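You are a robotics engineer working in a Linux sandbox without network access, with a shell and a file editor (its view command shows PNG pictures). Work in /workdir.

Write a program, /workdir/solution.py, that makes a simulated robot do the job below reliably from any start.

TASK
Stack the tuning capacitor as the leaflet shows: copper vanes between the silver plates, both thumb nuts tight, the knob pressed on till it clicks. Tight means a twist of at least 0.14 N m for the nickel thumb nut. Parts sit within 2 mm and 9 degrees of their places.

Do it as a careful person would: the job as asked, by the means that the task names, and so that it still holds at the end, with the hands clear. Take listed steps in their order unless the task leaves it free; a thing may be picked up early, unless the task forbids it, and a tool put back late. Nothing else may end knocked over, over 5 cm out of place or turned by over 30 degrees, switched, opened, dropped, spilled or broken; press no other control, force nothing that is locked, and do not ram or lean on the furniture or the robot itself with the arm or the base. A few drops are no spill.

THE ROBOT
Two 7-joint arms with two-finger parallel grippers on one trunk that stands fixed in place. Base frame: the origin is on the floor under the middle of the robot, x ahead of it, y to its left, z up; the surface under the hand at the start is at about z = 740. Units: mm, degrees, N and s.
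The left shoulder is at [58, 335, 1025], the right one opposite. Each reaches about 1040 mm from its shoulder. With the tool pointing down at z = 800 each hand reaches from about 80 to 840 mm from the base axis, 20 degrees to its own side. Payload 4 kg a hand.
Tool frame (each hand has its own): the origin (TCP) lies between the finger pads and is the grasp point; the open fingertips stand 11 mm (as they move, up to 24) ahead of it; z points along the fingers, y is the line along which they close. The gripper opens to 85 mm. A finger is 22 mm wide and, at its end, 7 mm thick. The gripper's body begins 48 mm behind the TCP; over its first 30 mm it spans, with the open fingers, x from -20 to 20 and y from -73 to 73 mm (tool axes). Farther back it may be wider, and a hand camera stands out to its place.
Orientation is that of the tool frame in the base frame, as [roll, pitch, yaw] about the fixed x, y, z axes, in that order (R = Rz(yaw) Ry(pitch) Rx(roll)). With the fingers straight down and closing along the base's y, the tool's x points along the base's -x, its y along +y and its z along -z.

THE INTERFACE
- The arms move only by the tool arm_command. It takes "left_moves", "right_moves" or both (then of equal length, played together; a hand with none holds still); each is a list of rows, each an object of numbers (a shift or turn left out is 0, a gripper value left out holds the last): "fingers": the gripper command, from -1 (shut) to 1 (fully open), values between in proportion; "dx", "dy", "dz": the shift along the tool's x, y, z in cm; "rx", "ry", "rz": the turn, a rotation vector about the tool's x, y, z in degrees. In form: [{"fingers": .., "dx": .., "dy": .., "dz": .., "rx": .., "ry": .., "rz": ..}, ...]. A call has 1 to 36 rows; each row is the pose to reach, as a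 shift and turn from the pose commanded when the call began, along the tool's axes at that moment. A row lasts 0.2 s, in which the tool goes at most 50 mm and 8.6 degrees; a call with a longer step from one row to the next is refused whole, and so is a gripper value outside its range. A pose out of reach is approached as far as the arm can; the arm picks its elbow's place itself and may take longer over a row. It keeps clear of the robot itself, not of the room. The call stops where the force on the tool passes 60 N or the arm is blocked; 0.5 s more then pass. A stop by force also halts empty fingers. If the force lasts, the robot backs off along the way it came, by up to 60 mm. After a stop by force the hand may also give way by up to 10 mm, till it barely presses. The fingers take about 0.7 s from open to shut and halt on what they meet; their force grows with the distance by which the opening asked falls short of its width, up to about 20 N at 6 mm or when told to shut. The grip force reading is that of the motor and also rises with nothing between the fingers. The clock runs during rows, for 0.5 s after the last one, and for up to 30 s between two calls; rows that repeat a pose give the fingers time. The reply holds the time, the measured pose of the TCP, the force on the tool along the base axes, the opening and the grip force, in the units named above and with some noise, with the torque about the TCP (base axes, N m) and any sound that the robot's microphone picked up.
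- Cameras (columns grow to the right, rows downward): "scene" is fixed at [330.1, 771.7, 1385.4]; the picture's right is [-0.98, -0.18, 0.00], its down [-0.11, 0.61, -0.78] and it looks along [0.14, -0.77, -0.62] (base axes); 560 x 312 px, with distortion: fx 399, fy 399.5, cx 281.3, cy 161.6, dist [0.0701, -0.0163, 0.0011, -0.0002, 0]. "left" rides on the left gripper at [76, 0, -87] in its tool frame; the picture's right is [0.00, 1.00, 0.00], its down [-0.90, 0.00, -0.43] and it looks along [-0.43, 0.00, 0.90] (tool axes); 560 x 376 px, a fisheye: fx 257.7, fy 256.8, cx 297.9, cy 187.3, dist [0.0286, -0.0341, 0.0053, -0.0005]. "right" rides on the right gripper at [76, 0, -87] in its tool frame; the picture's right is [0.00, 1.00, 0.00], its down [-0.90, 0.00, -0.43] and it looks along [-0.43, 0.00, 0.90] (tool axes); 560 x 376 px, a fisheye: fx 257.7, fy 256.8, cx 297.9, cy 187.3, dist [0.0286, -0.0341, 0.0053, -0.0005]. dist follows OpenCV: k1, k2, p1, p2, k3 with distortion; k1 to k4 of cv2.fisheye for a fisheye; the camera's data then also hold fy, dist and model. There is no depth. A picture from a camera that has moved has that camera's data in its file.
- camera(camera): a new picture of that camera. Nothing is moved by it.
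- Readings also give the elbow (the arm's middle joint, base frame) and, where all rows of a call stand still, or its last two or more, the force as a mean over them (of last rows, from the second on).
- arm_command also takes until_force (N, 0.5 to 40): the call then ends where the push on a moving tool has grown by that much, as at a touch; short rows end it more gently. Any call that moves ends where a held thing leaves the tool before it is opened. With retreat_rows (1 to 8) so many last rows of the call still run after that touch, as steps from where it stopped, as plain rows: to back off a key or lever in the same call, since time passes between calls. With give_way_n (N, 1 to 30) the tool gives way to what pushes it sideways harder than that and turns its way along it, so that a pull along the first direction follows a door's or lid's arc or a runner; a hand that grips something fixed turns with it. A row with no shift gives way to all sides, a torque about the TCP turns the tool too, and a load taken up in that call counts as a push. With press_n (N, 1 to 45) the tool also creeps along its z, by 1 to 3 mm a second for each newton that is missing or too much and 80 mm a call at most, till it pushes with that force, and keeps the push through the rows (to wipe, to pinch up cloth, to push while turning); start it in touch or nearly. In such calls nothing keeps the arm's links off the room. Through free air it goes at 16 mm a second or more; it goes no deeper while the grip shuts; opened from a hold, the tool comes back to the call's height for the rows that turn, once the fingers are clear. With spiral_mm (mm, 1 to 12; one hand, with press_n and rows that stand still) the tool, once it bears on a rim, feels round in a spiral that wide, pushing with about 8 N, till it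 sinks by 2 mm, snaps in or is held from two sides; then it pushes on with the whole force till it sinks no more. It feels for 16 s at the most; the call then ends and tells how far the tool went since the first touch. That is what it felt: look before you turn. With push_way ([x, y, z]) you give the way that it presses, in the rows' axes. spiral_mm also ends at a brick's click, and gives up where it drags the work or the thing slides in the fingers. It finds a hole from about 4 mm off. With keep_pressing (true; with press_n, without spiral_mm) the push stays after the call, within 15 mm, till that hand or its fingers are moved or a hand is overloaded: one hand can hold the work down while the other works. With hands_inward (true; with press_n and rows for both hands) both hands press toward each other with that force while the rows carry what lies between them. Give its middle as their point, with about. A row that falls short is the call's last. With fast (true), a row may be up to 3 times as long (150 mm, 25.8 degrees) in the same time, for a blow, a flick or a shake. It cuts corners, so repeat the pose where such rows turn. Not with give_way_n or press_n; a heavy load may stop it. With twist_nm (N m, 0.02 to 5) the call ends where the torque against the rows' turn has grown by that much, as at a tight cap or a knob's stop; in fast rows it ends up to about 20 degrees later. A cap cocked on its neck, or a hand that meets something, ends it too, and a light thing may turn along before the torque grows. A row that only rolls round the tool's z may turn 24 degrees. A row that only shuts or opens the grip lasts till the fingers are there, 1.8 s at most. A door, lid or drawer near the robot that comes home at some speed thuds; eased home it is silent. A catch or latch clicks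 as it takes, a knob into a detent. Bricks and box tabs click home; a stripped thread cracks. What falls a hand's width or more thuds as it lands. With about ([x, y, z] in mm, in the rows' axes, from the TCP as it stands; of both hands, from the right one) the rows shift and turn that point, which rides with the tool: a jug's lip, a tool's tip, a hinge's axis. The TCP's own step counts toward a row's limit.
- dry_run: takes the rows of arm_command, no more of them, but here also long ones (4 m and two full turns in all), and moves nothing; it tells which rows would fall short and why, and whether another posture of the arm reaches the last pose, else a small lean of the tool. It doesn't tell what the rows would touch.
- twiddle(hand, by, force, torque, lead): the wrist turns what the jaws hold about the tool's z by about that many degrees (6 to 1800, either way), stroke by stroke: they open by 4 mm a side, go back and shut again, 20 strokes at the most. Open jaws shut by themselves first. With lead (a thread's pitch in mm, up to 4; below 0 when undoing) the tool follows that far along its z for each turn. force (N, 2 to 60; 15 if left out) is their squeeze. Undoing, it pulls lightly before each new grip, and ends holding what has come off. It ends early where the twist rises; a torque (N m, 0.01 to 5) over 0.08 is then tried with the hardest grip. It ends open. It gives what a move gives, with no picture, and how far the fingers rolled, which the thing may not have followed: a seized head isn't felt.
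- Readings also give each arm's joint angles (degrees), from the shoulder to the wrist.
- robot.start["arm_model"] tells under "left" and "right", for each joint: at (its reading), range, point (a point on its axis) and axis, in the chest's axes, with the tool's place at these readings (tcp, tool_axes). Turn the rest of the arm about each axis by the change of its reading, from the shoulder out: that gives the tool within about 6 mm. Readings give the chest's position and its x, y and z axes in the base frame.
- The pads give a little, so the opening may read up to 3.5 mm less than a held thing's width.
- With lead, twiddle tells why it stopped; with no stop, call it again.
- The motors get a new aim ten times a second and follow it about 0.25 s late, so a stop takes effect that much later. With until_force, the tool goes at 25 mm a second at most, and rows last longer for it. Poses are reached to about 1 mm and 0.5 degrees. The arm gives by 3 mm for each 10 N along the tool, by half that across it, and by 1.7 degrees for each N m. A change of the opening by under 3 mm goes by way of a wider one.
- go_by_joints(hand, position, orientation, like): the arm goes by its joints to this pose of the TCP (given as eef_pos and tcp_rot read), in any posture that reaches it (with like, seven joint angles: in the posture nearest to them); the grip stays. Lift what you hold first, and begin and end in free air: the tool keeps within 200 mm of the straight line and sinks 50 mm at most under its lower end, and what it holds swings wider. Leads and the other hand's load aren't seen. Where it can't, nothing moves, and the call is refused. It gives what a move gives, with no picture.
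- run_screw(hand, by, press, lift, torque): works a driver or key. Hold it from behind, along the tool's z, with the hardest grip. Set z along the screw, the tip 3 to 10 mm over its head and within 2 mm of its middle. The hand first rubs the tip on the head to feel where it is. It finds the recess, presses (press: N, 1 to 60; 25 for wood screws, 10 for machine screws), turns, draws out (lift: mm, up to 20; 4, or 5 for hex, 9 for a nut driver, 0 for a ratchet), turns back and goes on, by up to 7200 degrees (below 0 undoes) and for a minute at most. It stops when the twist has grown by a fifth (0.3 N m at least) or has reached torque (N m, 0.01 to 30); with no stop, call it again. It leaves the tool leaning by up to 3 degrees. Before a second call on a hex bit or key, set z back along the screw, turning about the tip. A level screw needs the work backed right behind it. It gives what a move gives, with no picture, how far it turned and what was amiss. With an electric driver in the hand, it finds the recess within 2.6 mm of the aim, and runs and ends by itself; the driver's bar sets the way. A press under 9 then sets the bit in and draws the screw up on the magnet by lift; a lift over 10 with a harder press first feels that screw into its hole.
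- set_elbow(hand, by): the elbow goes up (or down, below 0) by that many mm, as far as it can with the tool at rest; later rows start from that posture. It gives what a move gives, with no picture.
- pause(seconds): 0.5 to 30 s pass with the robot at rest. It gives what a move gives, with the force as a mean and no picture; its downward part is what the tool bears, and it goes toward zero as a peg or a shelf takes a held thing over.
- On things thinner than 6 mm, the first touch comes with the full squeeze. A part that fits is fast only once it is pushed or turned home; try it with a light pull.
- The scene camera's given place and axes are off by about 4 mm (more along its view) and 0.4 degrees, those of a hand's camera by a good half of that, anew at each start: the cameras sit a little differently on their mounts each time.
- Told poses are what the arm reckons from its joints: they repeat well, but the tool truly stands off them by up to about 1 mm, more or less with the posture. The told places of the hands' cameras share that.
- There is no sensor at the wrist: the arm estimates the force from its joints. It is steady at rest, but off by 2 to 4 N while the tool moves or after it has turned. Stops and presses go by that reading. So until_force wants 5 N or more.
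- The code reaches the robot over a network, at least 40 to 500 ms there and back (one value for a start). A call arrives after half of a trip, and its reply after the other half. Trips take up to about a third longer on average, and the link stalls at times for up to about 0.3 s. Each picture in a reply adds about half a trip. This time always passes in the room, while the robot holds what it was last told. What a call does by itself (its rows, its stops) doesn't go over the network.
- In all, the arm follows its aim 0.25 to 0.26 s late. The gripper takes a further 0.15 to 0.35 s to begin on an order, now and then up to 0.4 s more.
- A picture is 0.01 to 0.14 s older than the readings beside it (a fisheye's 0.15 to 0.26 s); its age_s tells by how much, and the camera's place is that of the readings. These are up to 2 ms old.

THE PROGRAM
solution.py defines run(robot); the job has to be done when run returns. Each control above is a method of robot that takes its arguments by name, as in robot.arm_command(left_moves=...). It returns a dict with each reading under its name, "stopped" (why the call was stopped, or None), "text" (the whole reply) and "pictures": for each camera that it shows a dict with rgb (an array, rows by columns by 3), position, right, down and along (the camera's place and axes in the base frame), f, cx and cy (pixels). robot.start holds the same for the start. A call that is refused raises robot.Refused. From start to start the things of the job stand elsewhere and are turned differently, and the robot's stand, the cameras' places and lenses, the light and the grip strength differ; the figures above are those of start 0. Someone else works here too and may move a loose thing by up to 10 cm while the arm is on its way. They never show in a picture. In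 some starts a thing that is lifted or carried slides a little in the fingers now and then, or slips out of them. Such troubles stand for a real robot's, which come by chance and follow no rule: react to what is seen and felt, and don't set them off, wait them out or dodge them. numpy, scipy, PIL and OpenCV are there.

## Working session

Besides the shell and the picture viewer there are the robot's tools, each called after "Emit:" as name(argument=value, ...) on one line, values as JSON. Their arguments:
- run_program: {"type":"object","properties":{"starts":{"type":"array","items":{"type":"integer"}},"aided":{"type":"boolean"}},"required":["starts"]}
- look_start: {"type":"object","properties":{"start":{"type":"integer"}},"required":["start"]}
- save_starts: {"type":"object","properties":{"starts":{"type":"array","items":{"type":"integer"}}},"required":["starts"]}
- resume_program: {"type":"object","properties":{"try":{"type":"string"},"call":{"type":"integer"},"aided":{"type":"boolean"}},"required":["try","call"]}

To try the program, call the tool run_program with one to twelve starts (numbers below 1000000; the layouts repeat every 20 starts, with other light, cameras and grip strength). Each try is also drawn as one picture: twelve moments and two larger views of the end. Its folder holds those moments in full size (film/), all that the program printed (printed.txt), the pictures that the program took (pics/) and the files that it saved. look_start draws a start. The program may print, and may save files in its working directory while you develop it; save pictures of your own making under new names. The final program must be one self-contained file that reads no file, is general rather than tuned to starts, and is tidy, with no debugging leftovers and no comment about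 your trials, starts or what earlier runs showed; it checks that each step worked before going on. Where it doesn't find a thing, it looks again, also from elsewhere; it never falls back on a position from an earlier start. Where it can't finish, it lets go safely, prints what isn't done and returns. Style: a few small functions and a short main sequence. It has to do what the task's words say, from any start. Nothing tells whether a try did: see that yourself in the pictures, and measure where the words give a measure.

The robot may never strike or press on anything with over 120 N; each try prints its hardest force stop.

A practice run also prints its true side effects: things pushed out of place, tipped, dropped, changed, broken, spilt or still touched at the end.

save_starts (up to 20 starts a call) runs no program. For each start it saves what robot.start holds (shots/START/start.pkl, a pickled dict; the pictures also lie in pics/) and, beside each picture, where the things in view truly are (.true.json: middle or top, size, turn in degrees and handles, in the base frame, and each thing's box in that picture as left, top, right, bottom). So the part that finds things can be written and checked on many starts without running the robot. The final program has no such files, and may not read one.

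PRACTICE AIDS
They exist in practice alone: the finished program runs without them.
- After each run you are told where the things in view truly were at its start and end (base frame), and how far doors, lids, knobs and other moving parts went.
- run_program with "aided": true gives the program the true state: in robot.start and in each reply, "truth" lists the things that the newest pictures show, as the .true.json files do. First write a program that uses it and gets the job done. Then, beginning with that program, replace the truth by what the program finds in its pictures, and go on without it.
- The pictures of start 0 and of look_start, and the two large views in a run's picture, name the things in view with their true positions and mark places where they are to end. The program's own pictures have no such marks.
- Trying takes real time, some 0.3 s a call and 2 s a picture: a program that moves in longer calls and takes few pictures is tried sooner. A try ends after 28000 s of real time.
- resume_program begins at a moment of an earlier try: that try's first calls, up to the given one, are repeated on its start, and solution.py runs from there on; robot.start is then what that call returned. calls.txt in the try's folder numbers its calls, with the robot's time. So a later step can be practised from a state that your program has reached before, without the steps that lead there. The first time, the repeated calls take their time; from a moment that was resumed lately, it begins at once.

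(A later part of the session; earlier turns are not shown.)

```bash
cd /workdir && ls && wc -l src/*.py && cat build.py && cat src/core.py
```

```text
base0.py
build.py
cams.pkl
dbg.py
dev.py
exp.py
expb.py
kin0.py
lg.py
lib0.py
old
old2
old3
pics
reach.py
run2.py
run3.py
run4.py
runs
s1.py
s2.py
s3.py
s4.py
sc.pkl
shapefit.py
shots
sm.py
solution.py
src
start0
t1.py
t10.py
t11.py
t12.py
t13.py
t14.py
t15.py
t16.py
t17.py
t18.py
t19.py
t2.py
t20.py
t21.py
t22.py
t23.py
t24.py
t3.py
t4.py
t5.py
t6.py
t7.py
t8.py
t9.py
v
vs.pkl
x1.py
x2.py
x3.py
x4.pkl
x_drop.py
x_flat.py
x_lying.py
  169 src/chart.py
  199 src/core.py
   23 src/dbg.py
  418 src/job.py
   73 src/parts.py
  159 src/plan.py
  115 src/vis.py
 1156 total
import sys
s=''.join(open(f'src/{n}.py').read() for n in 'core vis parts chart plan job'.split())
if 'final' in sys.argv:
    s=''.join(l for l in s.splitlines(True) if not l.rstrip().endswith('# dev'))
else:
    s+=open('src/dbg.py').read()
    for extra in sys.argv[1:]: s+='\n'+open(extra).read()
open('solution.py','w').write(s); compile(s,'solution.py','exec'); print(len(s.splitlines()),'lines')
"""Stacks a tuning capacitor: plates, spacers and vanes, then the top plate, two thumb nuts and the knob."""
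from collections import Counter, namedtuple
from contextlib import suppress
from functools import lru_cache, partial
from itertools import islice, product

import cv2
import numpy as np
from scipy.spatial.transform import Rotation


class Mishap(Exception):
    """A step did not go as planned."""


# ---------------------------------------------------------------- poses (mm, degrees)

UP = np.array([0.0, 0.0, 1.0])
inv = np.linalg.inv


def turn(axis, degrees):
    return Rotation.from_euler(axis, degrees, degrees=True).as_matrix()


def pose(place=(0, 0, 0), axes=np.eye(3)):
    T = np.eye(4)
    T[:3, :3], T[:3, 3] = axes, place
    return T


def nudge(v):
    """The pose of a shift (mm) and a rotation vector (degrees)."""
    return pose(v[:3], Rotation.from_rotvec(v[3:6], degrees=True).as_matrix())


def twist(T):
    return np.r_[T[:3, 3], Rotation.from_matrix(T[:3, :3]).as_rotvec(degrees=True)]


def carry(T, points):
    return np.asarray(points, float) @ T[:3, :3].T + T[:3, 3]


def raised(T, by):
    return pose(by * UP) @ T


def at_height(T, z):
    return raised(T, z - T[2, 3])


def yaw_of(T):
    return np.degrees(np.arctan2(T[1, 0], T[0, 0]))


def tilt_of(T):
    return np.degrees(np.arccos(min(abs(T[2, 2]), 1)))


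def turned(T, yaw):
    return T @ pose(axes=turn('z', yaw))


# ---------------------------------------------------------------- the robot

def downward(heading, lean=0.0):
    """Tool axes for fingers that point down, the hand camera looking along the heading."""
    return turn('z', heading) @ turn('y', 180 - lean)


def fingertips(width):
    """How far the fingertips stand ahead of the TCP at an opening."""
    return np.sqrt(57.5 ** 2 - (width / 2 - 5.5) ** 2) - 33.3


def finger_blocks(width):
    """The fingers as blocks in the tool frame: half size along x, span along y, span along z."""
    y, z = width / 2, fingertips(width)
    return [(11, (y, y + 7), (z - 38, z)), (10, (y + 6, y + 13), (z - 38, z - 6)),
            (14, (y, y + 27), (z - 46, z - 37)), (14, (y, y + 31), (z - 56, z - 45)), (20, (y, y / 2 + 49), (z - 72, z - 52))]


class View:
    """A hand camera's picture, with the camera's pose."""

    def __init__(self, picture, tool, width, mount):
        self.lens, self.tool, self.width = picture, tool, width
        self.rgb = picture['rgb'].astype(np.float32)
        axes = Rotation.from_matrix(np.c_[picture['right'], picture['down'], picture['along']]).as_matrix()
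        self.told = pose(picture['position'], axes)
        self.camera = self.told @ mount
        self.open = np.zeros(self.rgb.shape[:2], np.uint8)
        cv2.circle(self.open, (int(picture['cx']), int(picture['cy'])), 278, 1, -1)
        cv2.rectangle(self.open, (0, 0), self.open.shape[::-1], 0, 8)
        self.open[325:] = 0
        for half, ys, zs in finger_blocks(width):
            for side in (1, -1):
                corners = [(x, side * y, z) for x in (-half, 0, half) for y in ys for z in np.linspace(*zs, 3)]
                hull = cv2.convexHull(self.project(carry(tool, corners)).round().astype(np.int32))
                cv2.fillConvexPoly(self.open, hull, 0)
                cv2.polylines(self.open, [hull], True, 0, 3)

    def project(self, points, camera=None):
        q = carry(inv(self.camera if camera is None else camera), points)
        r = np.hypot(q[..., 0], q[..., 1]) + 1e-9
        a = np.arctan2(r, q[..., 2])
        a = np.where(a < 1.4, a * np.polyval([*self.lens['dist'][::-1], 1], a * a), 9) / r
        return np.stack([self.lens['cx'] + self.lens['f'] * a * q[..., 0],
                         self.lens['cy'] + self.lens['fy'] * a * q[..., 1]], -1)

    def clear(self, pixels):
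        """Which pixels show the room, not the picture's border or the gripper."""
        u, v = np.clip(np.nan_to_num(pixels), 0, np.array(self.open.shape[::-1]) - 1).astype(int).T
        return self.open[v, u].T > 0

    def sample(self, pixels, image=None):
        return cv2.remap(self.rgb if image is None else image, pixels.astype(np.float32), None, cv2.INTER_CUBIC)


class Arm:
    UPPER, FORE, HAND = 420.8, 314.3, 309.6

    def __init__(self, robot, side):
        self.robot, self.side = robot, side
        self.sign = 1 if side == 'left' else -1
        self.shoulder = np.array([60.0, 330.0 * self.sign, 1025.0])
        self.mount = np.eye(4)
        self.park = pose([380, 480 * self.sign, 1080], downward(-90 * self.sign))
        self.calibrated = self.clicked = False
        self.read(robot.start)

    def read(self, reply, aim=None):
        self.reply, self.stopped = reply, reply.get('stopped')
        self.clicked |= 'snap' in str(reply.get('heard'))
        self.tool = pose(reply[self.side + '_eef_pos'], turn('xyz', reply[self.side + '_tcp_rot']))
        self.width, self.squeeze = reply[self.side + '_width'], reply[self.side + '_finger_force']
        self.force = np.array(reply[self.side + '_ft_force'])  # dev
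        kept = aim is not None and not self.stopped and np.abs(twist(inv(aim) @ self.tool)).max() < 2
        self.aim = aim if kept else self.tool
        trace(self)  # dev
        return reply

    def call(self, control, aim=None, **arguments):
        """Use one of the robot's controls; a refused call may have moved the arm, so it is read anew."""
        try:
            return self.read(control(**arguments), aim)
        except self.robot.Refused as refusal:
            self.read(self.robot.pause(seconds=0.5), self.aim)
            raise Mishap(f'refused: {refusal}') from None

    def posture(self, T):
        """Elbow-up joint angles for a tool pose, or None where it is out of easy reach."""
        w = T[:3, 3] - self.HAND * T[:3, 2] - self.shoulder
        span = np.linalg.norm(w)
        if not 262 < span < 728:
            return None
        azimuth = np.degrees(np.arctan2(w[1], w[0]))
        elbow = np.degrees(np.arccos((span ** 2 - self.UPPER ** 2 - self.FORE ** 2) / (2 * self.UPPER * self.FORE)))
        upper = np.degrees(np.arccos(w[2] / span) - np.arcsin(self.FORE * np.sin(np.radians(elbow)) / span))
        M = turn('yz', [upper + elbow, azimuth]).T @ T[:3, :3]
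        a, b, c = np.degrees([np.arctan2(M[1, 2], M[0, 2]), np.arccos(min(M[2, 2], 1)), np.arctan2(-M[2, 1], M[2, 0])])
        q = np.array([-azimuth * self.sign, upper, 0, elbow, a * self.sign, b, c * self.sign])
        return q if abs(a) < 80 and 12 < b < 112 and abs(c) < 168 else None

    def travel(self, T):
        like = self.posture(T)
        if like is None:
            raise Mishap('a place is out of reach')
        angles = Rotation.from_matrix(T[:3, :3]).as_euler('xyz', degrees=True)
        self.call(self.robot.go_by_joints, T, hand=self.side, position=T[:3, 3].tolist(), orientation=angles.tolist(),
                  like=like.tolist())

    def move(self, T, step=30.0, rest=0, **options):
        """A straight move to a tool pose, step mm a row."""
        v = twist(inv(self.aim) @ T)
        n = int(np.clip(np.ceil(max(np.linalg.norm(v[:3]) / step, np.linalg.norm(v[3:]) / 8)), 1, 36 - rest))
        shares = [(i + 1) / n for i in range(n)] + [1] * rest
        rows = [dict(zip(('dx', 'dy', 'dz', 'rx', 'ry', 'rz'), (s * v / [10, 10, 10, 1, 1, 1]).tolist())) for s in shares]
        self.call(self.robot.arm_command, T, **{self.side + '_moves': rows}, **options)

    def feel(self, T, step, force):
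        """Move toward a pose till the tool touches; a stop counts as a touch only if it comes again at once."""
        for attempt in range(3):
            height = self.tool[2, 3]
            self.move(T, step, until_force=force)
            if not self.stopped or (attempt and self.tool[2, 3] > height - 2):
                return

    def fingers(self, width):
        rows = [{'fingers': float(np.clip(width / 42.5 - 1, -1, 1))}]
        self.call(self.robot.arm_command, self.aim, **{self.side + '_moves': rows})

    def look(self):
        reply = self.robot.camera(camera=self.side)
        if self.side + '_eef_pos' in reply:
            self.read(reply, self.aim)
        keep(View(reply['pictures'][self.side], self.tool, self.width, self.mount))  # dev
        return View(reply['pictures'][self.side], self.tool, self.width, self.mount)
```

```bash
cd /workdir && cat src/job.py
```

```text
# ---------------------------------------------------------------- the work

Held = namedtuple('Held', 'kind pose width origin')
TWIST, SQUEEZE, THREAD_START = 0.16, 28.0, 5.5


def lookout(arm, spot, height):
    """A tool pose whose camera looks down on a spot, or on the nearest place that the arm can."""
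    for share in np.linspace(0, 1, 21):
        T = pose([0, 0, height], downward(180, -15))
        T[:2, 3] = (1 - share) * np.array(spot) + share * np.array([520, 100]) - carry(T, [76, 0, -87])[:2]
        if arm.posture(T) is not None:
            return T


def camera_over(T):
    """The tool pose that brings the camera to where the fingers were."""
    return at_height(T @ pose([-76, 0, 0]), T[2, 3])


class Job:
    def __init__(self, robot):
        self.robot = robot
        self.arms = [Arm(robot, 'left'), Arm(robot, 'right')]
        self.arm = self.held = self.frame = None
        self.threaded = False
        self.todo, self.stack, self.parts, self.failed, self.surveys = list(leaflet()), [], [], [], 0

    # -- moving

    def use(self, arm):
        """Park the other arm."""
        if arm is not self.arm:
            self.arms.sort(key=lambda other: other is not arm)
            self.withdraw(self.arms[1])
            self.arm = arm

    def rise(self, arm):
        if arm.aim[2, 3] < TRAVEL - 5:
            arm.move(raised(arm.aim, 10), step=5)
            arm.move(at_height(arm.aim, TRAVEL))

    def withdraw(self, arm):
        self.rise(arm)
        arm.travel(arm.park)

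    def check_hold(self):
        if self.held and self.arm.width < self.held.width - 3:
            kind, self.held = self.held.kind, None
            raise Mishap(f'the {kind.name} slipped out of the fingers')

    def go_above(self, T):
        self.rise(self.arm)
        self.check_hold()
        try:
            self.arm.travel(at_height(T, max(TRAVEL, T[2, 3])))
        except Mishap:
            self.failed.append(T)
            raise
        self.check_hold()

    def look_from(self, T):
        self.arm.move(T, rest=2)
        self.check_hold()
        return self.arm.look()

    def view_at(self, T):
        self.go_above(T)
        return self.look_from(self.arm.aim)

    # -- looking

    def frame_edges(self):
        """The frame's edges, with those of its uppermost plate or vane, or else of its collars."""
        flat = [kind.edges + np.r_[seat[:3, 3], np.zeros(8)] for kind, seat in self.stack if not kind.round]
        return np.vstack([FRAME.edges, flat[-1] if flat else COLLAR_EDGES])

    def calibrate(self):
        """Find how the hand camera sits on its mount, from views of the frame from all round."""
        arm = self.arm
        away = np.degrees(np.arctan2(*(self.frame[:2, 3] - arm.shoulder[:2])[::-1]))
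        poses = [pose([*self.frame[:2, 3], TRAVEL], downward(away + heading)) for heading in (45, 135, 225, 315)]
        poses = [T for T in poses if arm.posture(T) is not None]
        if len(poses) > 2:
            views = [self.view_at(T) for T in poses] + [self.look_from(camera_over(poses[-1]))]
            F, share = fit(self.frame_edges(), views, self.frame, [5, 5, 0.05, 0, 0, 3],
                           mount_spread=[3, 3, 3, 0.3, 0.3, 0.3], reaches=(10, 8, 6, 5, 4, 3, 3, 2, 1.5, 1.5))
            log('calibrate', arm.side, twist(F), round(share, 2), twist(inv(views[0].told) @ views[0].camera))  # dev
            if share < 0.4:
                raise Mishap('the frame is not where it was')
            self.frame, arm.mount, arm.calibrated = F, inv(views[0].told) @ views[0].camera, True

    def survey(self):
        """Find the mat, the frame and the loose parts, each time from other places."""
        self.use(next(arm for arm in self.arms if arm.side == 'left'))
        arm, aside = self.arm, 40 * circle(1, n=5)[2 * self.surveys % 5] * (self.surveys > 0)
        self.surveys += 1
        self.rise(arm)
        arm.fingers(85)
        mat = find_mat([self.view_at(lookout(arm, (520, 80) + 2 * aside, 1060))])
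        if mat is None:
            raise Mishap('the mat was not found')
        spots = ((-100, 190), (-100, 0), (-100, -190), (120, -190), (120, 0), (120, 190))
        views = [self.view_at(lookout(arm, carry(mat, [*spot, 0])[:2] + aside, 930)) for spot in spots]
        self.frame = find_frame(views, mat, self.frame_edges())
        if self.frame is None:
            raise Mishap('the frame was not found')
        if not arm.calibrated:
            self.calibrate()
        for view in views:
            view.camera = view.told @ arm.mount
        mat = fit(MAT_EDGES, views, mat, [6, 6, 0, 0, 0, 2], reaches=(10, 8) + WIDE)[0]
        self.parts = find_parts(views, mat, self.frame, Counter(step.kind for step in self.todo))
        self.relief = Relief(views, mat, self.things(), self.failed)

    def things(self):
        return [Part(FRAME, self.frame), *[Part(kind, self.frame @ seat) for kind, seat in self.stack], *self.parts]

    def refit_frame(self, views):
        F, share = fit(FRAME.edges, views, self.frame, [3, 3, 1, 0, 0, 2])
        if share < 0.7:
            guesses = [self.frame @ pose([x, y, 0]) for x, y in product((0, -7, 7), repeat=2)]
            F, share = best_of([(F, share)] + [fit(FRAME.edges, views, T, [3, 3, 1, 0, 0, 3], reaches=WIDE) for T in guesses])
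        log('  frame', twist(inv(self.frame) @ F), round(share, 2))  # dev
        if share < 0.45:
            raise Mishap('the frame is not where it was')
        self.frame = F

    def look_on_frame(self, kind, seat, poses):
        """Look from some tool poses for a part on its rods or shaft, on its seat or above: its pose, or None."""
        views = [self.look_from(T) for T in poses]
        self.refit_frame(views)
        guesses = [self.frame @ at_height(seat, z) for z in np.arange(seat[2, 3], tip_under(kind), 3)]
        fits = [fit(kind.edges, views, T, spread(kind, 0.5, 3)) for T in guesses]
        P, share = best_of((P, share) for P, share in fits if P[2, 3] > guesses[0][2, 3] - 4)
        log('  on frame', P is not None and twist(inv(self.frame @ seat) @ P), round(share, 2))  # dev
        return P if share > (0.42 if self.threaded else 0.56) else None

    def find_on_frame(self, kind, seat):
        """Hover over a seat with the handier arm and look for a part there."""
        spot = [*(self.frame @ seat)[:2, 3], TRAVEL - 10]
        choices = [(arm, pose(spot, downward(heading))) for arm in self.arms for heading in ALL_ROUND]
        arm, T = min(choices, key=lambda choice: strain(*choice) + 0.4 * (choice[0] is not self.arm))
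        self.ready(arm)
        self.go_above(T)
        arm.fingers(50)
        return self.look_on_frame(kind, seat, (camera_over(T), T))

    def seated(self, kind, seat):
        """Look whether the part that was just let go lies on its seat."""
        P = self.look_on_frame(kind, seat, (self.arm.aim, camera_over(self.arm.aim)))
        return P is not None and P[2, 3] < (self.frame @ seat)[2, 3] + 3.5

    # -- handling

    def ready(self, arm):
        if arm is None:
            raise Mishap('a part lies where the fingers cannot take it')
        self.use(arm)
        if not arm.calibrated:
            self.calibrate()

    def inspect(self, part, plan):
        """Look at a part from above: the part as it is, and the view."""
        self.ready(plan.arm)
        self.arm.fingers(85)
        view = self.view_at(part.pose @ plan.grip)
        seen, share = examine(SPACER if part.kind is LYING else part.kind, [view], [part.pose])
        log('  inspect', seen.kind.name, seen.kind is LYING, twist(inv(part.pose) @ seen.pose), round(share, 2))  # dev
        if share < 0.55:
            raise Mishap(f'the {part.kind.name} is not where it was')
        return seen, view

    def pick(self, part, plan, views):
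        """Go down to a part, look again from close by and shut the fingers on it."""
        arm, (kind, P) = self.arm, part
        T = P @ plan.grip

        def require(condition, trouble):
            if not condition:
                self.failed.append(T)
                raise Mishap(trouble)

        self.go_above(T)
        arm.fingers(plan.width + PLAY)
        arm.feel(raised(T, 25), 5, 10)
        require(not arm.stopped, f'the hand met something on its way to the {kind.name}')
        P, share = confirm(part, views + [self.look_from(arm.aim)])
        log('  near', twist(inv(part.pose) @ P), round(share, 2))  # dev
        require(share > 0.4, f'the {kind.name} is not where it was')
        T = P @ plan.grip
        arm.feel(raised(T, 14), 5, 10)
        arm.feel(raised(T, -2.5 * (plan.overlap < 2)), 2, 6)
        require(arm.tool[2, 3] < T[2, 3] + 2.5, f'the fingers met something by the {kind.name}')
        if arm.stopped:
            arm.move(raised(arm.aim, 1))
        arm.fingers(0)
        require(abs(arm.width - plan.width) < 4.5, f'the fingers did not take the {kind.name}')
        H, share = fit(kind.edges, [arm.look()], inv(arm.tool) @ P, spread(kind, 2, 0.1), held=True)
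        log('  held', twist(inv(P) @ arm.tool @ H), round(share, 2), 'width', arm.width, arm.squeeze)  # dev
        self.held = Held(kind, H, arm.width, arm.tool)

    def release(self):
        self.arm.fingers(self.arm.width + PLAY + 1)
        self.held = None
        self.rise(self.arm)

    def set_down(self, T):
        """Put the held part down, the tool ending at a pose or where the part touches."""
        arm = self.arm
        if np.abs(twist(inv(arm.aim) @ T)).max() < 25:
            arm.move(raised(arm.aim, 12), step=4)
        else:
            self.go_above(T)
        arm.feel(raised(T, 12), 5, 10)
        self.check_hold()
        arm.feel(raised(T, -1), 2, 5)
        self.release()

    def settle(self, T):
        """Come to rest at a pose more exactly than a single move does."""
        for _ in range(4):
            self.arm.move(T, rest=1)
            if np.hypot(*(self.arm.tool[:2, 3] - T[:2, 3])) < 0.45:
                break
            self.arm.move(raised(T, 1.5))

    def refit_held(self, views):
        """See how the part sits in the fingers now; it may have slid down and swung between the pads."""
        kind, H = self.held.kind, self.held.pose
        same = fit(kind.edges, views, H, [0.3, 0.3, 0.1, 0, 0, 0 if kind.round else 0.5], held=True)[0]
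        share = fit(kind.edges, views[-1:], same, spread(kind, 0.1), held=True)[1]
        pads = inv(H) @ pose([0, 0, fingertips(self.held.width) - 5])
        slid, better = best_of(fit(kind.edges, views[-1:], H @ pose([0, 0, -down]), [0.4, 0.2, 2, 0.3, 8, 0 if kind.round else 1],
                                   held=True, about=pads, reaches=WIDE) for down in (0, 2.5, 5))
        log('  same', twist(inv(H) @ same), round(share, 2), 'slid', twist(inv(H) @ slid), round(better, 2))  # dev
        moved = np.linalg.norm((same - H)[:3, 3]) > 0.6 or better > share + 0.1
        likely = (inv(H) @ slid)[2, 3] < 1 or better > share + 0.25
        self.held = self.held._replace(pose=slid if moved and likely else same)

    def thread(self, seat):
        """Bring the held part over its rods or shaft and a little way on to them."""
        arm, kind = self.arm, self.held.kind

        def tool(above_tip):
            return self.frame @ at_height(seat, tip_under(kind) + above_tip) @ inv(self.held.pose)

        hover = 20 + 0.3 * kind.radius
        self.go_above(tool(hover + 10))
        for attempt in range(3):
            views = [self.look_from(T) for T in (camera_over(tool(hover)), tool(hover))]
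            self.refit_frame(views)
            self.refit_held(views)
            arm.move(tool(8))
            self.settle(tool(2.5))
            arm.move(tool(-8), step=0.8, until_force=8 if attempt else 6)
            if attempt == 2 and arm.tool[2, 3] > tool(-5)[2, 3]:
                log('  SPIRAL at', arm.tool[2, 3] - tool(0)[2, 3])  # dev
                arm.move(raised(arm.aim, 1))
                arm.move(arm.aim, rest=2, press_n=6, spiral_mm=2, push_way=(-arm.aim[2, :3]).tolist())
            self.check_hold()
            off = arm.tool[:3, 3] - tool(0)[:3, 3]
            if off[2] < -5 and np.hypot(*off[:2]) < 3:
                self.held, self.threaded = self.held._replace(origin=None), True
                return
            log('  BLOCKED at', off); arm.look()  # dev
            arm.move(at_height(arm.aim, tool(hover)[2, 3]), step=5)
        raise Mishap(f'the {kind.name} does not go on')

    def lower(self, seat, drop):
        """Let the held part down its rods or shaft and let go; the knob is pressed home."""
        arm, T = self.arm, self.frame @ seat @ inv(self.held.pose)
        if self.held.kind is KNOB:
            arm.clicked = False
            arm.move(raised(T, -4.5), step=0.8, until_force=12)
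        elif arm.tool[2, 3] > T[2, 3] + drop + 0.7:
            arm.feel(raised(T, drop + 0.7), 3, 8)
        log('  down', round(arm.tool[2, 3] - T[2, 3], 1), round(drop, 1), arm.stopped and 'STOPPED' or '', arm.clicked or '')  # dev
        self.release()

    def run_down(self):
        """Turn a nut down its rod for some turns: whether the twist rose."""
        with suppress(Mishap):
            self.arm.call(self.robot.twiddle, hand=self.arm.side, by=900, force=12, torque=TWIST, lead=1.0)
        log('  twiddle', self.arm.reply['text'].split('\n')[-2:])  # dev
        return bool(self.arm.stopped)

    def slips_round(self):
        """Turn a nut with a firm grip: whether it stands so fast that the pads ride over its corners.

        That takes about 0.011 N m for each newton of squeeze.
        """
        arm = self.arm
        arm.move(turned(arm.aim, -40))
        arm.fingers(0)
        if abs(arm.width - 21.5) > 2:
            raise Mishap('the fingers did not take the thumb nut')
        if arm.squeeze > SQUEEZE:
            arm.fingers(arm.width - 1.5 - 6 * SQUEEZE / arm.squeeze)
        widths = [arm.width]
        while len(widths) < 14 and widths[-1] < min(widths) + 0.55:
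            arm.move(turned(arm.aim, 6))
            widths.append(arm.width)
        log('  slips', widths, arm.squeeze)  # dev
        return widths[-1] >= min(widths) + 0.55

    def tighten(self, seat):
        """Run a nut down its rod till the twist rises, then on till the fingers can turn it no farther."""
        snug = False
        for _ in range(8):
            P = self.find_on_frame(NUT, seat)
            if P is None:
                raise Mishap('the thumb nut is not on its rod')
            arm, T = self.arm, pose(P[:3, 3] + (4 + fingertips(22)) * UP, self.arm.aim[:3, :3])
            arm.fingers(22 + PLAY + 2)
            self.settle(raised(T, 12))
            arm.feel(T, 3, 8)
            tight = snug and self.slips_round()
            snug = not snug and (self.run_down() or P[2, 3] < (self.frame @ seat)[2, 3] + 1.5)
            self.release()
            if tight:
                return
        raise Mishap('the thumb nut does not come tight')

    def fetch(self, part, seat):
        """Take up a part so that it can go on its seat, moving it first if need be: its plan."""
        self.parts = [other for other in self.parts if other is not part]
        for _ in range(4):
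            self.relief.stand(self.things(), part.pose)
            part, view = self.inspect(part, plan_for(self.arms, self.relief, part, self.frame @ seat)[0])
            plan, final = plan_for(self.arms, self.relief, part, self.frame @ seat)
            log('  plan', final, describe(plan, part.pose))  # dev
            if plan.arm is self.arm:
                self.pick(part, plan, [view])
                if final:
                    return plan
                self.set_down(plan.goal @ plan.grip)
                part = laid(part.kind, plan.goal)
        raise Mishap(f'the {part.kind.name} cannot be taken well')

    def push_down(self, part, seat):
        """Take hold of a part that has stuck on its rods or shaft and bring it down."""
        self.relief.stand(self.things(), part.pose)
        seat = turned(seat, yaw_of(inv(self.frame) @ part.pose) if part.kind.round else 0)
        plan = best_plan(self.relief, part.pose, holds(self.arms, self.relief, part), [self.frame @ seat], np.inf)
        self.ready(plan.arm)
        self.pick(part, plan, [])
        self.held = self.held._replace(origin=None)
        self.lower(seat, plan.drop)

    def place(self, kind, seat, attempt):
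        """Put a part on its seat, or finish that where an earlier attempt left it on the frame."""
        loose = sorted((part for part in self.parts if part.kind.name == kind.name),
                       key=lambda part: np.linalg.norm(part.pose[:2, 3] - self.frame[:2, 3]))
        rest = raised(seat, THREAD_START) if kind is NUT else seat
        one_short = len(loose) < sum(step.kind is kind for step in self.todo)
        P = self.find_on_frame(kind, seat) if attempt and (self.threaded or one_short) else None
        if P is None and (not loose or (self.threaded and one_short)):
            raise Mishap(f'a {kind.name} is missing')
        if P is None:
            plan = self.fetch(loose[attempt % len(loose)], rest)
            rest = turned(rest, yaw_of(inv(self.frame) @ plan.goal) if kind.round else 0)
            self.thread(rest)
            self.lower(rest, plan.drop)
        elif P[2, 3] > (self.frame @ rest)[2, 3] + 3 or (kind is KNOB and not self.clicked()):
            self.push_down(Part(kind, P), rest)
        elif kind is not NUT:
            return
        if kind is NUT:
            self.tighten(seat)
        if not self.seated(kind, seat) or (kind is KNOB and not self.clicked()):
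            raise Mishap(f'the {kind.name} is not on its seat')

    def clicked(self):
        return any(arm.clicked for arm in self.arms)

    def let_go(self):
        """Put back what is held, and lift the hand."""
        if self.held and self.held.origin is not None:
            self.rise(self.arm)
            self.set_down(self.held.origin)
        elif self.held or (self.arm and self.arm.aim[2, 3] < TRAVEL - 15):
            self.release()

    def do_next(self):
        """Do the leaflet's next step, looking round anew after each mishap: whether it is done."""
        (kind, seat), self.threaded = self.todo[0], False
        for attempt in range(8):
            log('STEP', len(self.stack), kind.name, attempt, self.arms[0].reply['t'])  # dev
            try:
                if attempt or not self.surveys:
                    self.let_go()
                    self.survey()
                self.place(kind, seat, attempt)
                self.stack.append(self.todo.pop(0))
                return True
            except (Mishap, self.robot.Refused) as trouble:
                log('MISHAP', trouble, self.arms[0].reply['t'])  # dev
                print(f'Step {len(self.stack) + 1}: {trouble}')
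            for arm in self.arms:
                arm.calibrated &= attempt != 2
        return False

    def finish(self):
        """Let go and take both hands clear."""
        for action in (self.let_go, self.let_go, *[partial(self.withdraw, arm) for arm in self.arms]):
            with suppress(Mishap, self.robot.Refused):
                action()


def run(robot):
    job = Job(robot)
    while job.todo and job.do_next():
        pass
    job.finish()
    print('Not done: ' + ', '.join(step.kind.name for step in job.todo) if job.todo else 'The capacitor is stacked.')
```

```bash
cd /workdir && cat src/vis.py src/parts.py src/chart.py
```

```text
# ---------------------------------------------------------------- edge models and their fit to pictures

ANY, LIGHT, DARK = (0, 0, 0), (0.58, 0.58, 0.58), (-0.58, -0.58, -0.58)
WARM, BLUE = (0.6, 0.2, -0.77), (-0.77, 0, 0.64)
ALWAYS, NEAR, FAR = 0, 1, -1
WIDE, NARROW = (6, 5, 4, 3, 2, 1.5), (3, 2, 1.5, 1.5)


def rim(corners, z, tone=ANY, seen=ALWAYS, bulge=0.0, pitch=2.0, trim=0.0):
    """Edge samples along a level, anticlockwise outline: point, tangent, tone, side seen from, bulge."""
    rows = []
    for a, b in zip(np.array(corners, float), np.roll(corners, -1, 0)):
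        length = np.linalg.norm(b - a)
        n, t = max(1, round((length - 2 * trim) / pitch)), (b - a) / length
        rows += [[*(a + t * (trim + (length - 2 * trim) * (i + 0.5) / n)), z, *t, 0, *tone, seen, bulge] for i in range(n)]
    return np.array(rows)


def circle(radius, centre=(0, 0), n=None, start=0, end=360):
    a = np.radians(np.linspace(start, end, n or max(16, int(radius * 4)), endpoint=end - start < 360))
    return np.array(centre) + radius * np.c_[np.cos(a), np.sin(a)]


def ring(radius, z, centre=(0, 0), tone=ANY, seen=ALWAYS):
    n = max(16, int(radius * 4))
    return rim(circle(radius / np.cos(np.pi / n), centre, n), z, tone, seen)


def post(radius, low, high, centre=(0, 0), tone=ANY):
    """Edge samples along both flanks of an upright cylinder."""
    heights = np.arange(low + 0.75, high, 1.5)
    return np.array([[*centre, z, 0, 0, way, *tone, ALWAYS, radius] for z in heights for way in (1, -1)])


def box(x, y, centre=(0, 0)):
    return np.array([(x, -y), (x, y), (-x, y), (-x, -y)]) + centre


def find_edges(view, model, T, reach):
    """For each visible sample the nearest strong edge across it: (samples, normals, edge pixels, contrast)."""
    points, tangents = carry(T, model[:, :3]), model[:, 3:6] @ T[:3, :3].T
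    sight = view.camera[:3, 3] - points
    distance = np.linalg.norm(sight, axis=1)
    facing = np.sum(np.cross(tangents, T[:3, 2]) * sight, 1) / distance
    pixels = view.project(points)
    along = view.project(points + 0.1 * tangents) - pixels
    length = np.linalg.norm(along, axis=1) + 1e-9
    along /= length[:, None]
    normal = np.c_[-along[:, 1], along[:, 0]]
    sideways = np.cross(tangents, sight)
    sideways /= np.linalg.norm(sideways, axis=1)[:, None] + 1e-9
    points = points + model[:, 10:11] * sideways
    pixels = view.project(points)
    ok = view.clear(pixels) & (facing * model[:, 9] >= 0) & (length * distance > 0.02 * view.lens['f'])
    if not ok.any():
        return np.zeros((0, 3)), np.zeros((0, 2)), np.zeros((0, 2)), np.zeros(0), ok
    points, pixels, along, normal, tone = points[ok], pixels[ok], along[ok], normal[ok], model[ok, 6:9]
    steps = np.arange(-reach - 1.0, reach + 1.01, 0.5)
    line = pixels[:, None] + steps[:, None] * normal[:, None]
    profile = sum(view.sample(line + s * along[:, None]) for s in (-0.8, 0, 0.8)) / 3
    slope = profile[:, :-2] - profile[:, 2:]
    strength = np.where(tone.any(1)[:, None], np.sum(slope * tone[:, None], 2), np.linalg.norm(slope, axis=2))
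    before, here, after = strength[:, :-2], strength[:, 1:-1], strength[:, 2:]
    score = np.where((here >= before) & (here > after), here, 0) * np.exp(-0.7 * (steps[2:-2] / reach) ** 2)
    i, best = np.arange(len(score)), score.argmax(1)
    before, here, after = before[i, best], here[i, best], after[i, best]
    offset = steps[2:-2][best] + 0.25 * (after - before) / np.maximum(2 * here - before - after, 1e-3)
    contrast = np.where(score[i, best] > 0, here, 0)
    return carry(inv(T), points), normal, pixels + np.clip(offset, -reach, reach)[:, None] * normal, contrast, ok


def fit(model, views, T, spread, held=False, about=np.eye(4), mount_spread=None, reaches=NARROW):
    """Refine a thing's pose on the edges in the views; a held thing's pose is relative to the tool.

    spread: how far the pose may be off (mm, degrees) along and round the axes of about, a pose on the thing.
    Returns the pose, the share of its edges that are there and, with mount_spread, the camera's offset.
    """
    prior = np.maximum(np.r_[spread, np.zeros(6) if mount_spread is None else mount_spread], 1e-4)
    free, x = np.flatnonzero(prior > 1e-3), np.zeros(12)
    cameras = [view.camera for view in views]
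    if not views:
        return T, 0.0

    def moved(x):
        return T @ about @ nudge(x[:6]) @ inv(about)

    def placed(view, x):
        return view.tool @ moved(x) if held else moved(x)

    def misfit(x, edges):
        return np.concatenate([np.sum(normal * (view.project(carry(placed(view, x), points), camera @ nudge(x[6:])) - found), 1)
                               for view, camera, (points, normal, found, *_) in zip(views, cameras, edges)])

    for reach in reaches:
        for view, camera in zip(views, cameras):
            view.camera = camera @ nudge(x[6:])
        edges = [find_edges(view, model, placed(view, x), reach) for view in views]
        contrast = np.concatenate([e[3] for e in edges])
        if len(contrast) < 8:
            return T, 0.0
        trust = np.clip((contrast - 4) / 16, 0, 1)
        r = misfit(x, edges)
        J = np.array([misfit(x + 0.01 * np.eye(12)[k], edges) - r for k in free]).T / 0.01
        step = np.zeros(len(free))
        for _ in range(6):
            w = trust / (1 + ((r + J @ step) / (0.35 * reach)) ** 2) ** 2
            step = -np.linalg.solve(J.T @ (J * w[:, None]) + np.diag(prior[free] ** -2),
                                    J.T @ (w * r) + x[free] / prior[free] ** 2)
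        x[free] += step
    share = float(np.mean((np.abs(r + J @ step) < 0.9) * np.clip((contrast - 4) / 6, 0, 1)))
    for view, camera in zip(views, cameras):
        view.camera = camera @ nudge(x[6:])
    return moved(x), share


# ---------------------------------------------------------------- the kit (x runs from the shaft to the rods)

TABLE, MAT, RAIL = 740.0, 751.0, 760.4
RODS, SHAFT, ROD_TOP, SHAFT_TOP, BASE_TOP = [(15, 45), (15, -45)], (-13, 0), 100.5, 103.0, 21.3
ALL_ROUND = range(0, 360, 15)

Hold = namedtuple('Hold', 'x ys top deepest width headings')
Part = namedtuple('Part', 'kind pose')


def mirrored(half):
    return np.array([(x, -y) for x, y in half[::-1]] + half, float)


class Kind:
    """A kind of part: its body as (outline, height) pairs, its edges, the height of the plainest ones, and its holds."""

    def __init__(self, name, solids, edges, level, holds=(), round_=False):
        self.name, self.solids, self.edges, self.level = name, solids, np.vstack(edges), level
        self.holds, self.round = holds, round_
        self.outline = solids[0][0]
        self.radius = np.linalg.norm(self.outline, axis=1).max()


MAT_OUTLINE = box(164.7, 280)
MAT_EDGES = rim(MAT_OUTLINE, 0, BLUE, pitch=6, trim=4)
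COLLARS = [(RODS[0], 6.9, 31.8), (RODS[1], 6.9, 31.8), (SHAFT, 9.4, 37.8)]
COLLAR_EDGES = np.vstack([edges for c, r, z in COLLARS for edges in (
    ring(r, z + 0.7, c, WARM, FAR), ring(r, BASE_TOP, c, WARM, NEAR), post(r, 22, 31, c, WARM))])
FRAME = Kind('frame', [(box(53, 72), BASE_TOP), *[(circle(r, c), z) for c, r, z in COLLARS],
                       *[(circle(3, c), ROD_TOP) for c in RODS], (circle(3.5, SHAFT), SHAFT_TOP)],
             [rim(box(45.3, 64.3), 17.6, LIGHT, FAR, bulge=3.6, trim=3), rim(box(48.7, 67.6), 14.8, LIGHT, NEAR, trim=4),
              *[ring(2, ROD_TOP, c) for c in RODS], ring(2, SHAFT_TOP, SHAFT),
              *[post(3, 87.5, 98.5, c) for c in (*RODS, SHAFT)]], 15)

PLATE_OUTLINE = mirrored([(20.1, 36.1), (6.2, 53.1), (-16, 53.1)])
PLATE = Kind('silver plate', [(PLATE_OUTLINE, 1.5)],
             [rim(PLATE_OUTLINE, 1.5, trim=1), ring(3.1, 1.5, (0, 45)), ring(3.1, 1.5, (0, -45))], 1.5,
             [Hold(2, (0, 4, -4, 8, -8, 14, -14, 23, -23, 26, -26), 1.5, -6.5, 36, (90, -90))])

VANE_OUTLINE = np.vstack([circle(42.1, n=25, start=-90, end=90), [(-9.1, 8), (-9.1, -8)]])
VANE = Kind('copper vane', [(VANE_OUTLINE, 1.8), (circle(9.5), 11.5)],
            [rim(VANE_OUTLINE, 1.8, pitch=2.5), ring(9.5, 11.9), rim(box(3.1, 3.1), 11.9, DARK, pitch=1, trim=0.7)], 1.8,
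            [Hold(0, (0,), 11.9, 3, 19, ALL_ROUND)])

TOP_OUTLINE = mirrored([(10.1, 54.9), (-13.8, 54.9), (-40.8, 13)])
TOP = Kind('top plate', [(TOP_OUTLINE, 6), (circle(8.1, (-28, 0)), 13)],
           [rim(TOP_OUTLINE, 6, seen=FAR, trim=1), rim(TOP_OUTLINE, 0, seen=NEAR, trim=1), ring(3.4, 6, (0, 45)),
            ring(3.4, 6, (0, -45)), ring(8.1, 13, (-28, 0), WARM), ring(3.2, 13, (-28, 0), DARK)], 6,
           [Hold(-15.4, (0, 6, -6, 12, -12), 6, -6.5, 51, (90, -90)), Hold(-28, (0,), 13, 6.8, 16.2, ALL_ROUND)])

SPACER = Kind('spacer', [(circle(6.6), 10)],
              [ring(6.6, 10), ring(3.7, 10, tone=DARK), ring(6.3, 0, seen=NEAR), post(6.4, 1, 9)], 10,
              [Hold(0, (0,), 10, 1, 13, ALL_ROUND)], True)
LYING = Kind('spacer', [(box(5.2, 6.6), 13)], [rim(box(5, 6.5), 9)], 9,
             [Hold(0, (0,), 6.5, 1, 13, (0, 180)), Hold(0, (0,), 11, 1, 11, (90, -90)), Hold(0, (0,), 4.5, 1, 14, range(0, 360, 5))])
NUT = Kind('thumb nut', [(circle(11.5), 13.5)], [ring(10.95, 13.5), ring(3.03, 13.5, tone=DARK), ring(10.7, 0, seen=NEAR)],
           13.5, [Hold(0, (0,), 13.5, 2.5, 22, ALL_ROUND)], True)
KNOB = Kind('knob', [(circle(21), 5), (circle(15), 19)], [ring(20.9, 0.3, tone=DARK), ring(14.7, 17.8)], 8,
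            [Hold(0, (0,), 18, 6, 30, ALL_ROUND)], True)


def leaflet():
    """The parts in the leaflet's order, each with its seat on the frame."""
    for layer in range(4):
        z = 31.8 + 11.5 * layer
        yield Part(PLATE, pose([15, 0, z]))
        yield from (Part(SPACER, pose([*rod, z + 1.5])) for rod in RODS)
        yield Part(VANE, pose([*SHAFT, z + 6])) if layer < 3 else Part(TOP, pose([15, 0, z + 11.5]))
    yield from (Part(NUT, pose([*rod, 83.8])) for rod in RODS)
    yield Part(KNOB, pose([*SHAFT, 92.3]))


# ---------------------------------------------------------------- finding the things

class Chart:
    """A square of the bench as seen from straight above, blended from the views that look down on it most steeply."""

    def __init__(self, views, centre, half, z, cell=1.0, mat=None):
        self.cell, self.corner = cell, np.array(centre[:2], float) - half
        steps = np.arange(0, 2 * half + cell / 2, cell)
        self.places = self.corner + np.stack(np.meshgrid(steps, steps, indexing='ij'), -1)
        self.off_mat = np.zeros(self.places.shape[:2]) if mat is None else beyond(MAT_OUTLINE, mat, self.places)
        self.points = points = np.dstack([self.places, z - (MAT - TABLE) * (self.off_mat > 1)])
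        total, colour = 1e-12, 0
        for view in views:
            pixels = view.project(points)
            sight = view.camera[:3, 3] - points
            weight = view.clear(pixels) * (sight[..., 2] / np.linalg.norm(sight, axis=2)) ** 16
            total, colour = total + weight, colour + weight[..., None] * view.sample(pixels)
        self.seen = total > 1e-6
        self.rgb = np.maximum(colour / total[..., None], 0)
        self.blue = (self.rgb[..., 2] - self.rgb[..., 0]) / (self.rgb.sum(2) + 30)

    def index(self, places):
        cells = np.round((np.asarray(places)[..., :2] - self.corner) / self.cell).astype(int)
        return tuple(np.moveaxis(np.clip(cells, 0, len(self.places) - 1), -1, 0))

    def grain(self, image):
        """For each cell the direction in which an image changes, as a complex number of twice that angle."""
        gx, gy = np.gradient(np.atleast_3d(cv2.GaussianBlur(image, (0, 0), 0.9)), axis=(0, 1))
        grain = np.sum((gx + 1j * gy) ** 2, 2)
        return grain / (np.abs(grain) + 0.0016) * self.seen

    def brass(self):
        """How much each cell looks like the middle of a small brass thing."""
        warm = np.clip(-self.blue / 0.15 - 0.4, 0, 1)
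        return cv2.GaussianBlur(warm, (0, 0), 3.5 / self.cell) - cv2.GaussianBlur(warm, (0, 0), 9 / self.cell)

    def search(self, edges, yaws, apart, bonus=0, image=None):
        """The poses at which the chart's edges run like the given ones, best first, each with its score."""
        edges, grain = edges[edges[:, 5] == 0], self.grain(np.log(self.rgb + 40) if image is None else image)
        n = int(np.linalg.norm(edges[:, :2], axis=1).max() / self.cell) + 3
        score, best = np.zeros(grain.shape), np.zeros(grain.shape)
        for yaw in yaws:
            R, kernel = turn('z', yaw)[:2, :2], np.zeros((2 * n + 1, 2 * n + 1), complex)
            cells = np.round(edges[:, :2] @ R.T / self.cell).astype(int) + n
            np.add.at(kernel, tuple(cells.T), -(edges[:, 3:5] @ R.T @ [1, 1j]) ** 2 / len(edges))
            here = sum(cv2.filter2D(f(grain).astype(np.float32), -1, f(kernel).astype(np.float32)) for f in (np.real, np.imag))
            score, best = np.maximum(score, here), np.where(here > score, yaw, best)
        score += bonus
        while score.max() > 0.4:
            cell = np.unravel_index(score.argmax(), score.shape)
            yield pose(self.points[cell], turn('z', best[cell])), score[cell]
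            score[np.linalg.norm(self.places - self.places[cell], axis=2) < apart] = 0


def beyond(outline, T, places):
    """How far places lie outside a convex outline that stands at a pose (below 0: inside)."""
    corners = carry(T, np.c_[outline, np.zeros(len(outline))])[:, :2]
    sides = np.roll(corners, -1, 0) - corners
    normals = sides[:, ::-1] * (1, -1) / np.linalg.norm(sides, axis=1)[:, None]
    return np.max(places[..., :2] @ normals.T - np.sum(corners * normals, 1), -1)


def nearest(views, T, count=3):
    """The views that show a place from closest by."""
    shown = [view for view in views if view.clear(view.project(T[None, :3, 3]))[0]]
    return sorted(shown, key=lambda view: np.linalg.norm(view.camera[:3, 3] - T[:3, 3]))[:count]


def along_sight(view, T, z):
    """The pose at another height that shows at the same place in a view."""
    sight = T[:3, 3] - view.camera[:3, 3]
    return pose(sight * (z - T[2, 3]) / sight[2]) @ T


def spread(kind, shift, rise=0.0, tilt=0.0):
    return [shift, shift, rise, tilt, tilt, 0 if kind.round else shift]


def best_of(fits):
    return max(fits, key=lambda fitted: fitted[1], default=(None, 0.0))


def upright(view, P):
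    """Whether a spacer shows its bore from above, as a spot less red than the brass round it."""
    rings = np.array([np.c_[circle(radius, n=12), np.full(12, SPACER.level)] for radius in (1.5, 5.2)])
    bore, face = view.sample(view.project(carry(P, rings)))[..., 0]
    return bore.mean() < 0.8 * np.median(face)


def lying_spacer(view, T, gleam=True):
    """A spacer on its side, told by its brass colour and the gleam along its back: its pose, and how well it fits."""
    patch, middle = Chart([view], T[:2, 3], 20, T[2, 3] + 9, 0.5), T[:2, 3]
    brass = patch.blue < min(np.percentile(patch.blue, 40) - 0.1, -0.06)
    for _ in range(6):
        distance = np.linalg.norm(patch.places - middle, axis=2)
        if not brass[distance < 9].any():
            return T, 0.0
        middle = patch.places[brass & (distance < 9)].mean(0)
    light, back = patch.rgb.mean(2), distance < 3.5
    gx, gy = np.gradient(light)
    across = np.sum((gx + 1j * gy)[back] ** 2)
    shiny = light[back].std() > 0.11 * light[back].mean() and abs(across) > 0.25 * np.sum((gx ** 2 + gy ** 2)[back])
    share = brass[distance < 5.5].mean() - 2 * brass[(distance > 9.5) & (distance < 13)].mean()
    log('     brassy', round(light[back].std() / light[back].mean(), 2), round(abs(across) / np.sum((gx ** 2 + gy ** 2)[back] + 1e-9), 2), round(share, 2))  # dev
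    return pose([*middle, T[2, 3]], turn('z', np.degrees(np.angle(across)) / 2 + 90)), share * (shiny or not gleam)


def examine(kind, views, guesses):
    """Fit a part from the best of some guesses, level or else askew: (part, share of its edges that are there)."""
    P, share = best_of(fit(kind.edges, views, T, spread(kind, 4), reaches=WIDE) for T in guesses)
    if kind is SPACER and not (share > 0.62 and upright(views[0], P)):
        kind, (P, share) = LYING, best_of(lying_spacer(views[0], T) for T in guesses)
    elif not kind.round:
        askew, better = fit(kind.edges, views, P, spread(kind, 4, 8, 10), reaches=WIDE)
        if better > share + 0.1:
            P, share = askew, better
    return Part(kind, P), share


def confirm(part, views):
    """A part's exact pose from the views so far, and how well the last of them shows it there."""
    kind, P = part
    if kind is LYING:
        Q, share = lying_spacer(views[-1], P, gleam=False)
        return pose(Q[:3, 3], P[:3, :3]), share
    P = fit(kind.edges, views, P, spread(kind, 3, 0.5))[0]
    return P, fit(kind.edges, views[-1:], P, spread(kind, 0.3))[1]


def find_mat(views):
    chart = Chart(views, (550, 50), 600, MAT, 4)
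    return next(chart.search(MAT_EDGES, range(-90, 90, 2), 30, image=2 * chart.blue), [None])[0]


def find_frame(views, mat, edges):
    guesses = Chart(views, mat[:2, 3], 360, MAT + FRAME.level, 2).search(FRAME.edges[FRAME.edges[:, 2] < 30], range(0, 180, 3), 40)
    guesses = islice((at_height(T, MAT) for T, _ in guesses if beyond(MAT_OUTLINE, mat, T[:3, 3]) < 50), 4)
    F, share = best_of(fit(edges, nearest(views, T, 2), turned(T, yaw), [5, 5, 3, 0, 0, 3], reaches=(10, 8) + WIDE)
                       for T in guesses for yaw in (0, 180))
    log('frame', F is not None and twist(F), round(share, 2))  # dev
    return at_height(F, MAT) if share > 0.4 else None


def find_parts(views, mat, frame, wanted):
    """The loose parts on and round the mat, up to the wanted number of each kind."""
    parts = []
    for kind in (PLATE, TOP, VANE, KNOB, NUT, SPACER):
        if not wanted[kind]:
            continue
        chart = Chart(views, mat[:2, 3], 380, MAT + kind.level + 9 * (kind in (PLATE, TOP)), 1 if kind.radius < 15 else 2, mat)
        found = []
        yaws, bonus = [0] if kind.round else range(0, 360, 4), chart.brass() if kind is SPACER else 0
        for T, score in islice(chart.search(kind.edges, yaws, max(10, 0.9 * kind.radius), bonus), 60):
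            off, near = beyond(MAT_OUTLINE, mat, T[:3, 3]), nearest(views, T)
            taken = kind.radius < 25 and any(beyond(k.outline, P, T[:3, 3]) < 2 for k, P in [(FRAME, frame), *parts])
            if off > 100 or not near or taken or beyond(FRAME.outline, frame, T[:3, 3]) < -25:
                continue
            on_rails, on_mat, on_table = (raised(along_sight(near[0], T, z + kind.level), -kind.level) for z in (RAIL, MAT, TABLE))
            off = beyond(MAT_OUTLINE, mat, (on_mat[:3, 3] + on_table[:3, 3]) / 2)
            part, share = examine(kind, near, [on_table] if off > 2.5 else [on_mat, on_rails][:1 + (kind in (PLATE, TOP))])
            log('  found', kind.name, part.kind is LYING, twist(part.pose), round(score, 2), round(share, 2))  # dev
            if share > 0.55 and share + score > 1.38:
                found.append(part)
            if len(found) == wanted[kind]:
                break
        parts += found
    return parts
```

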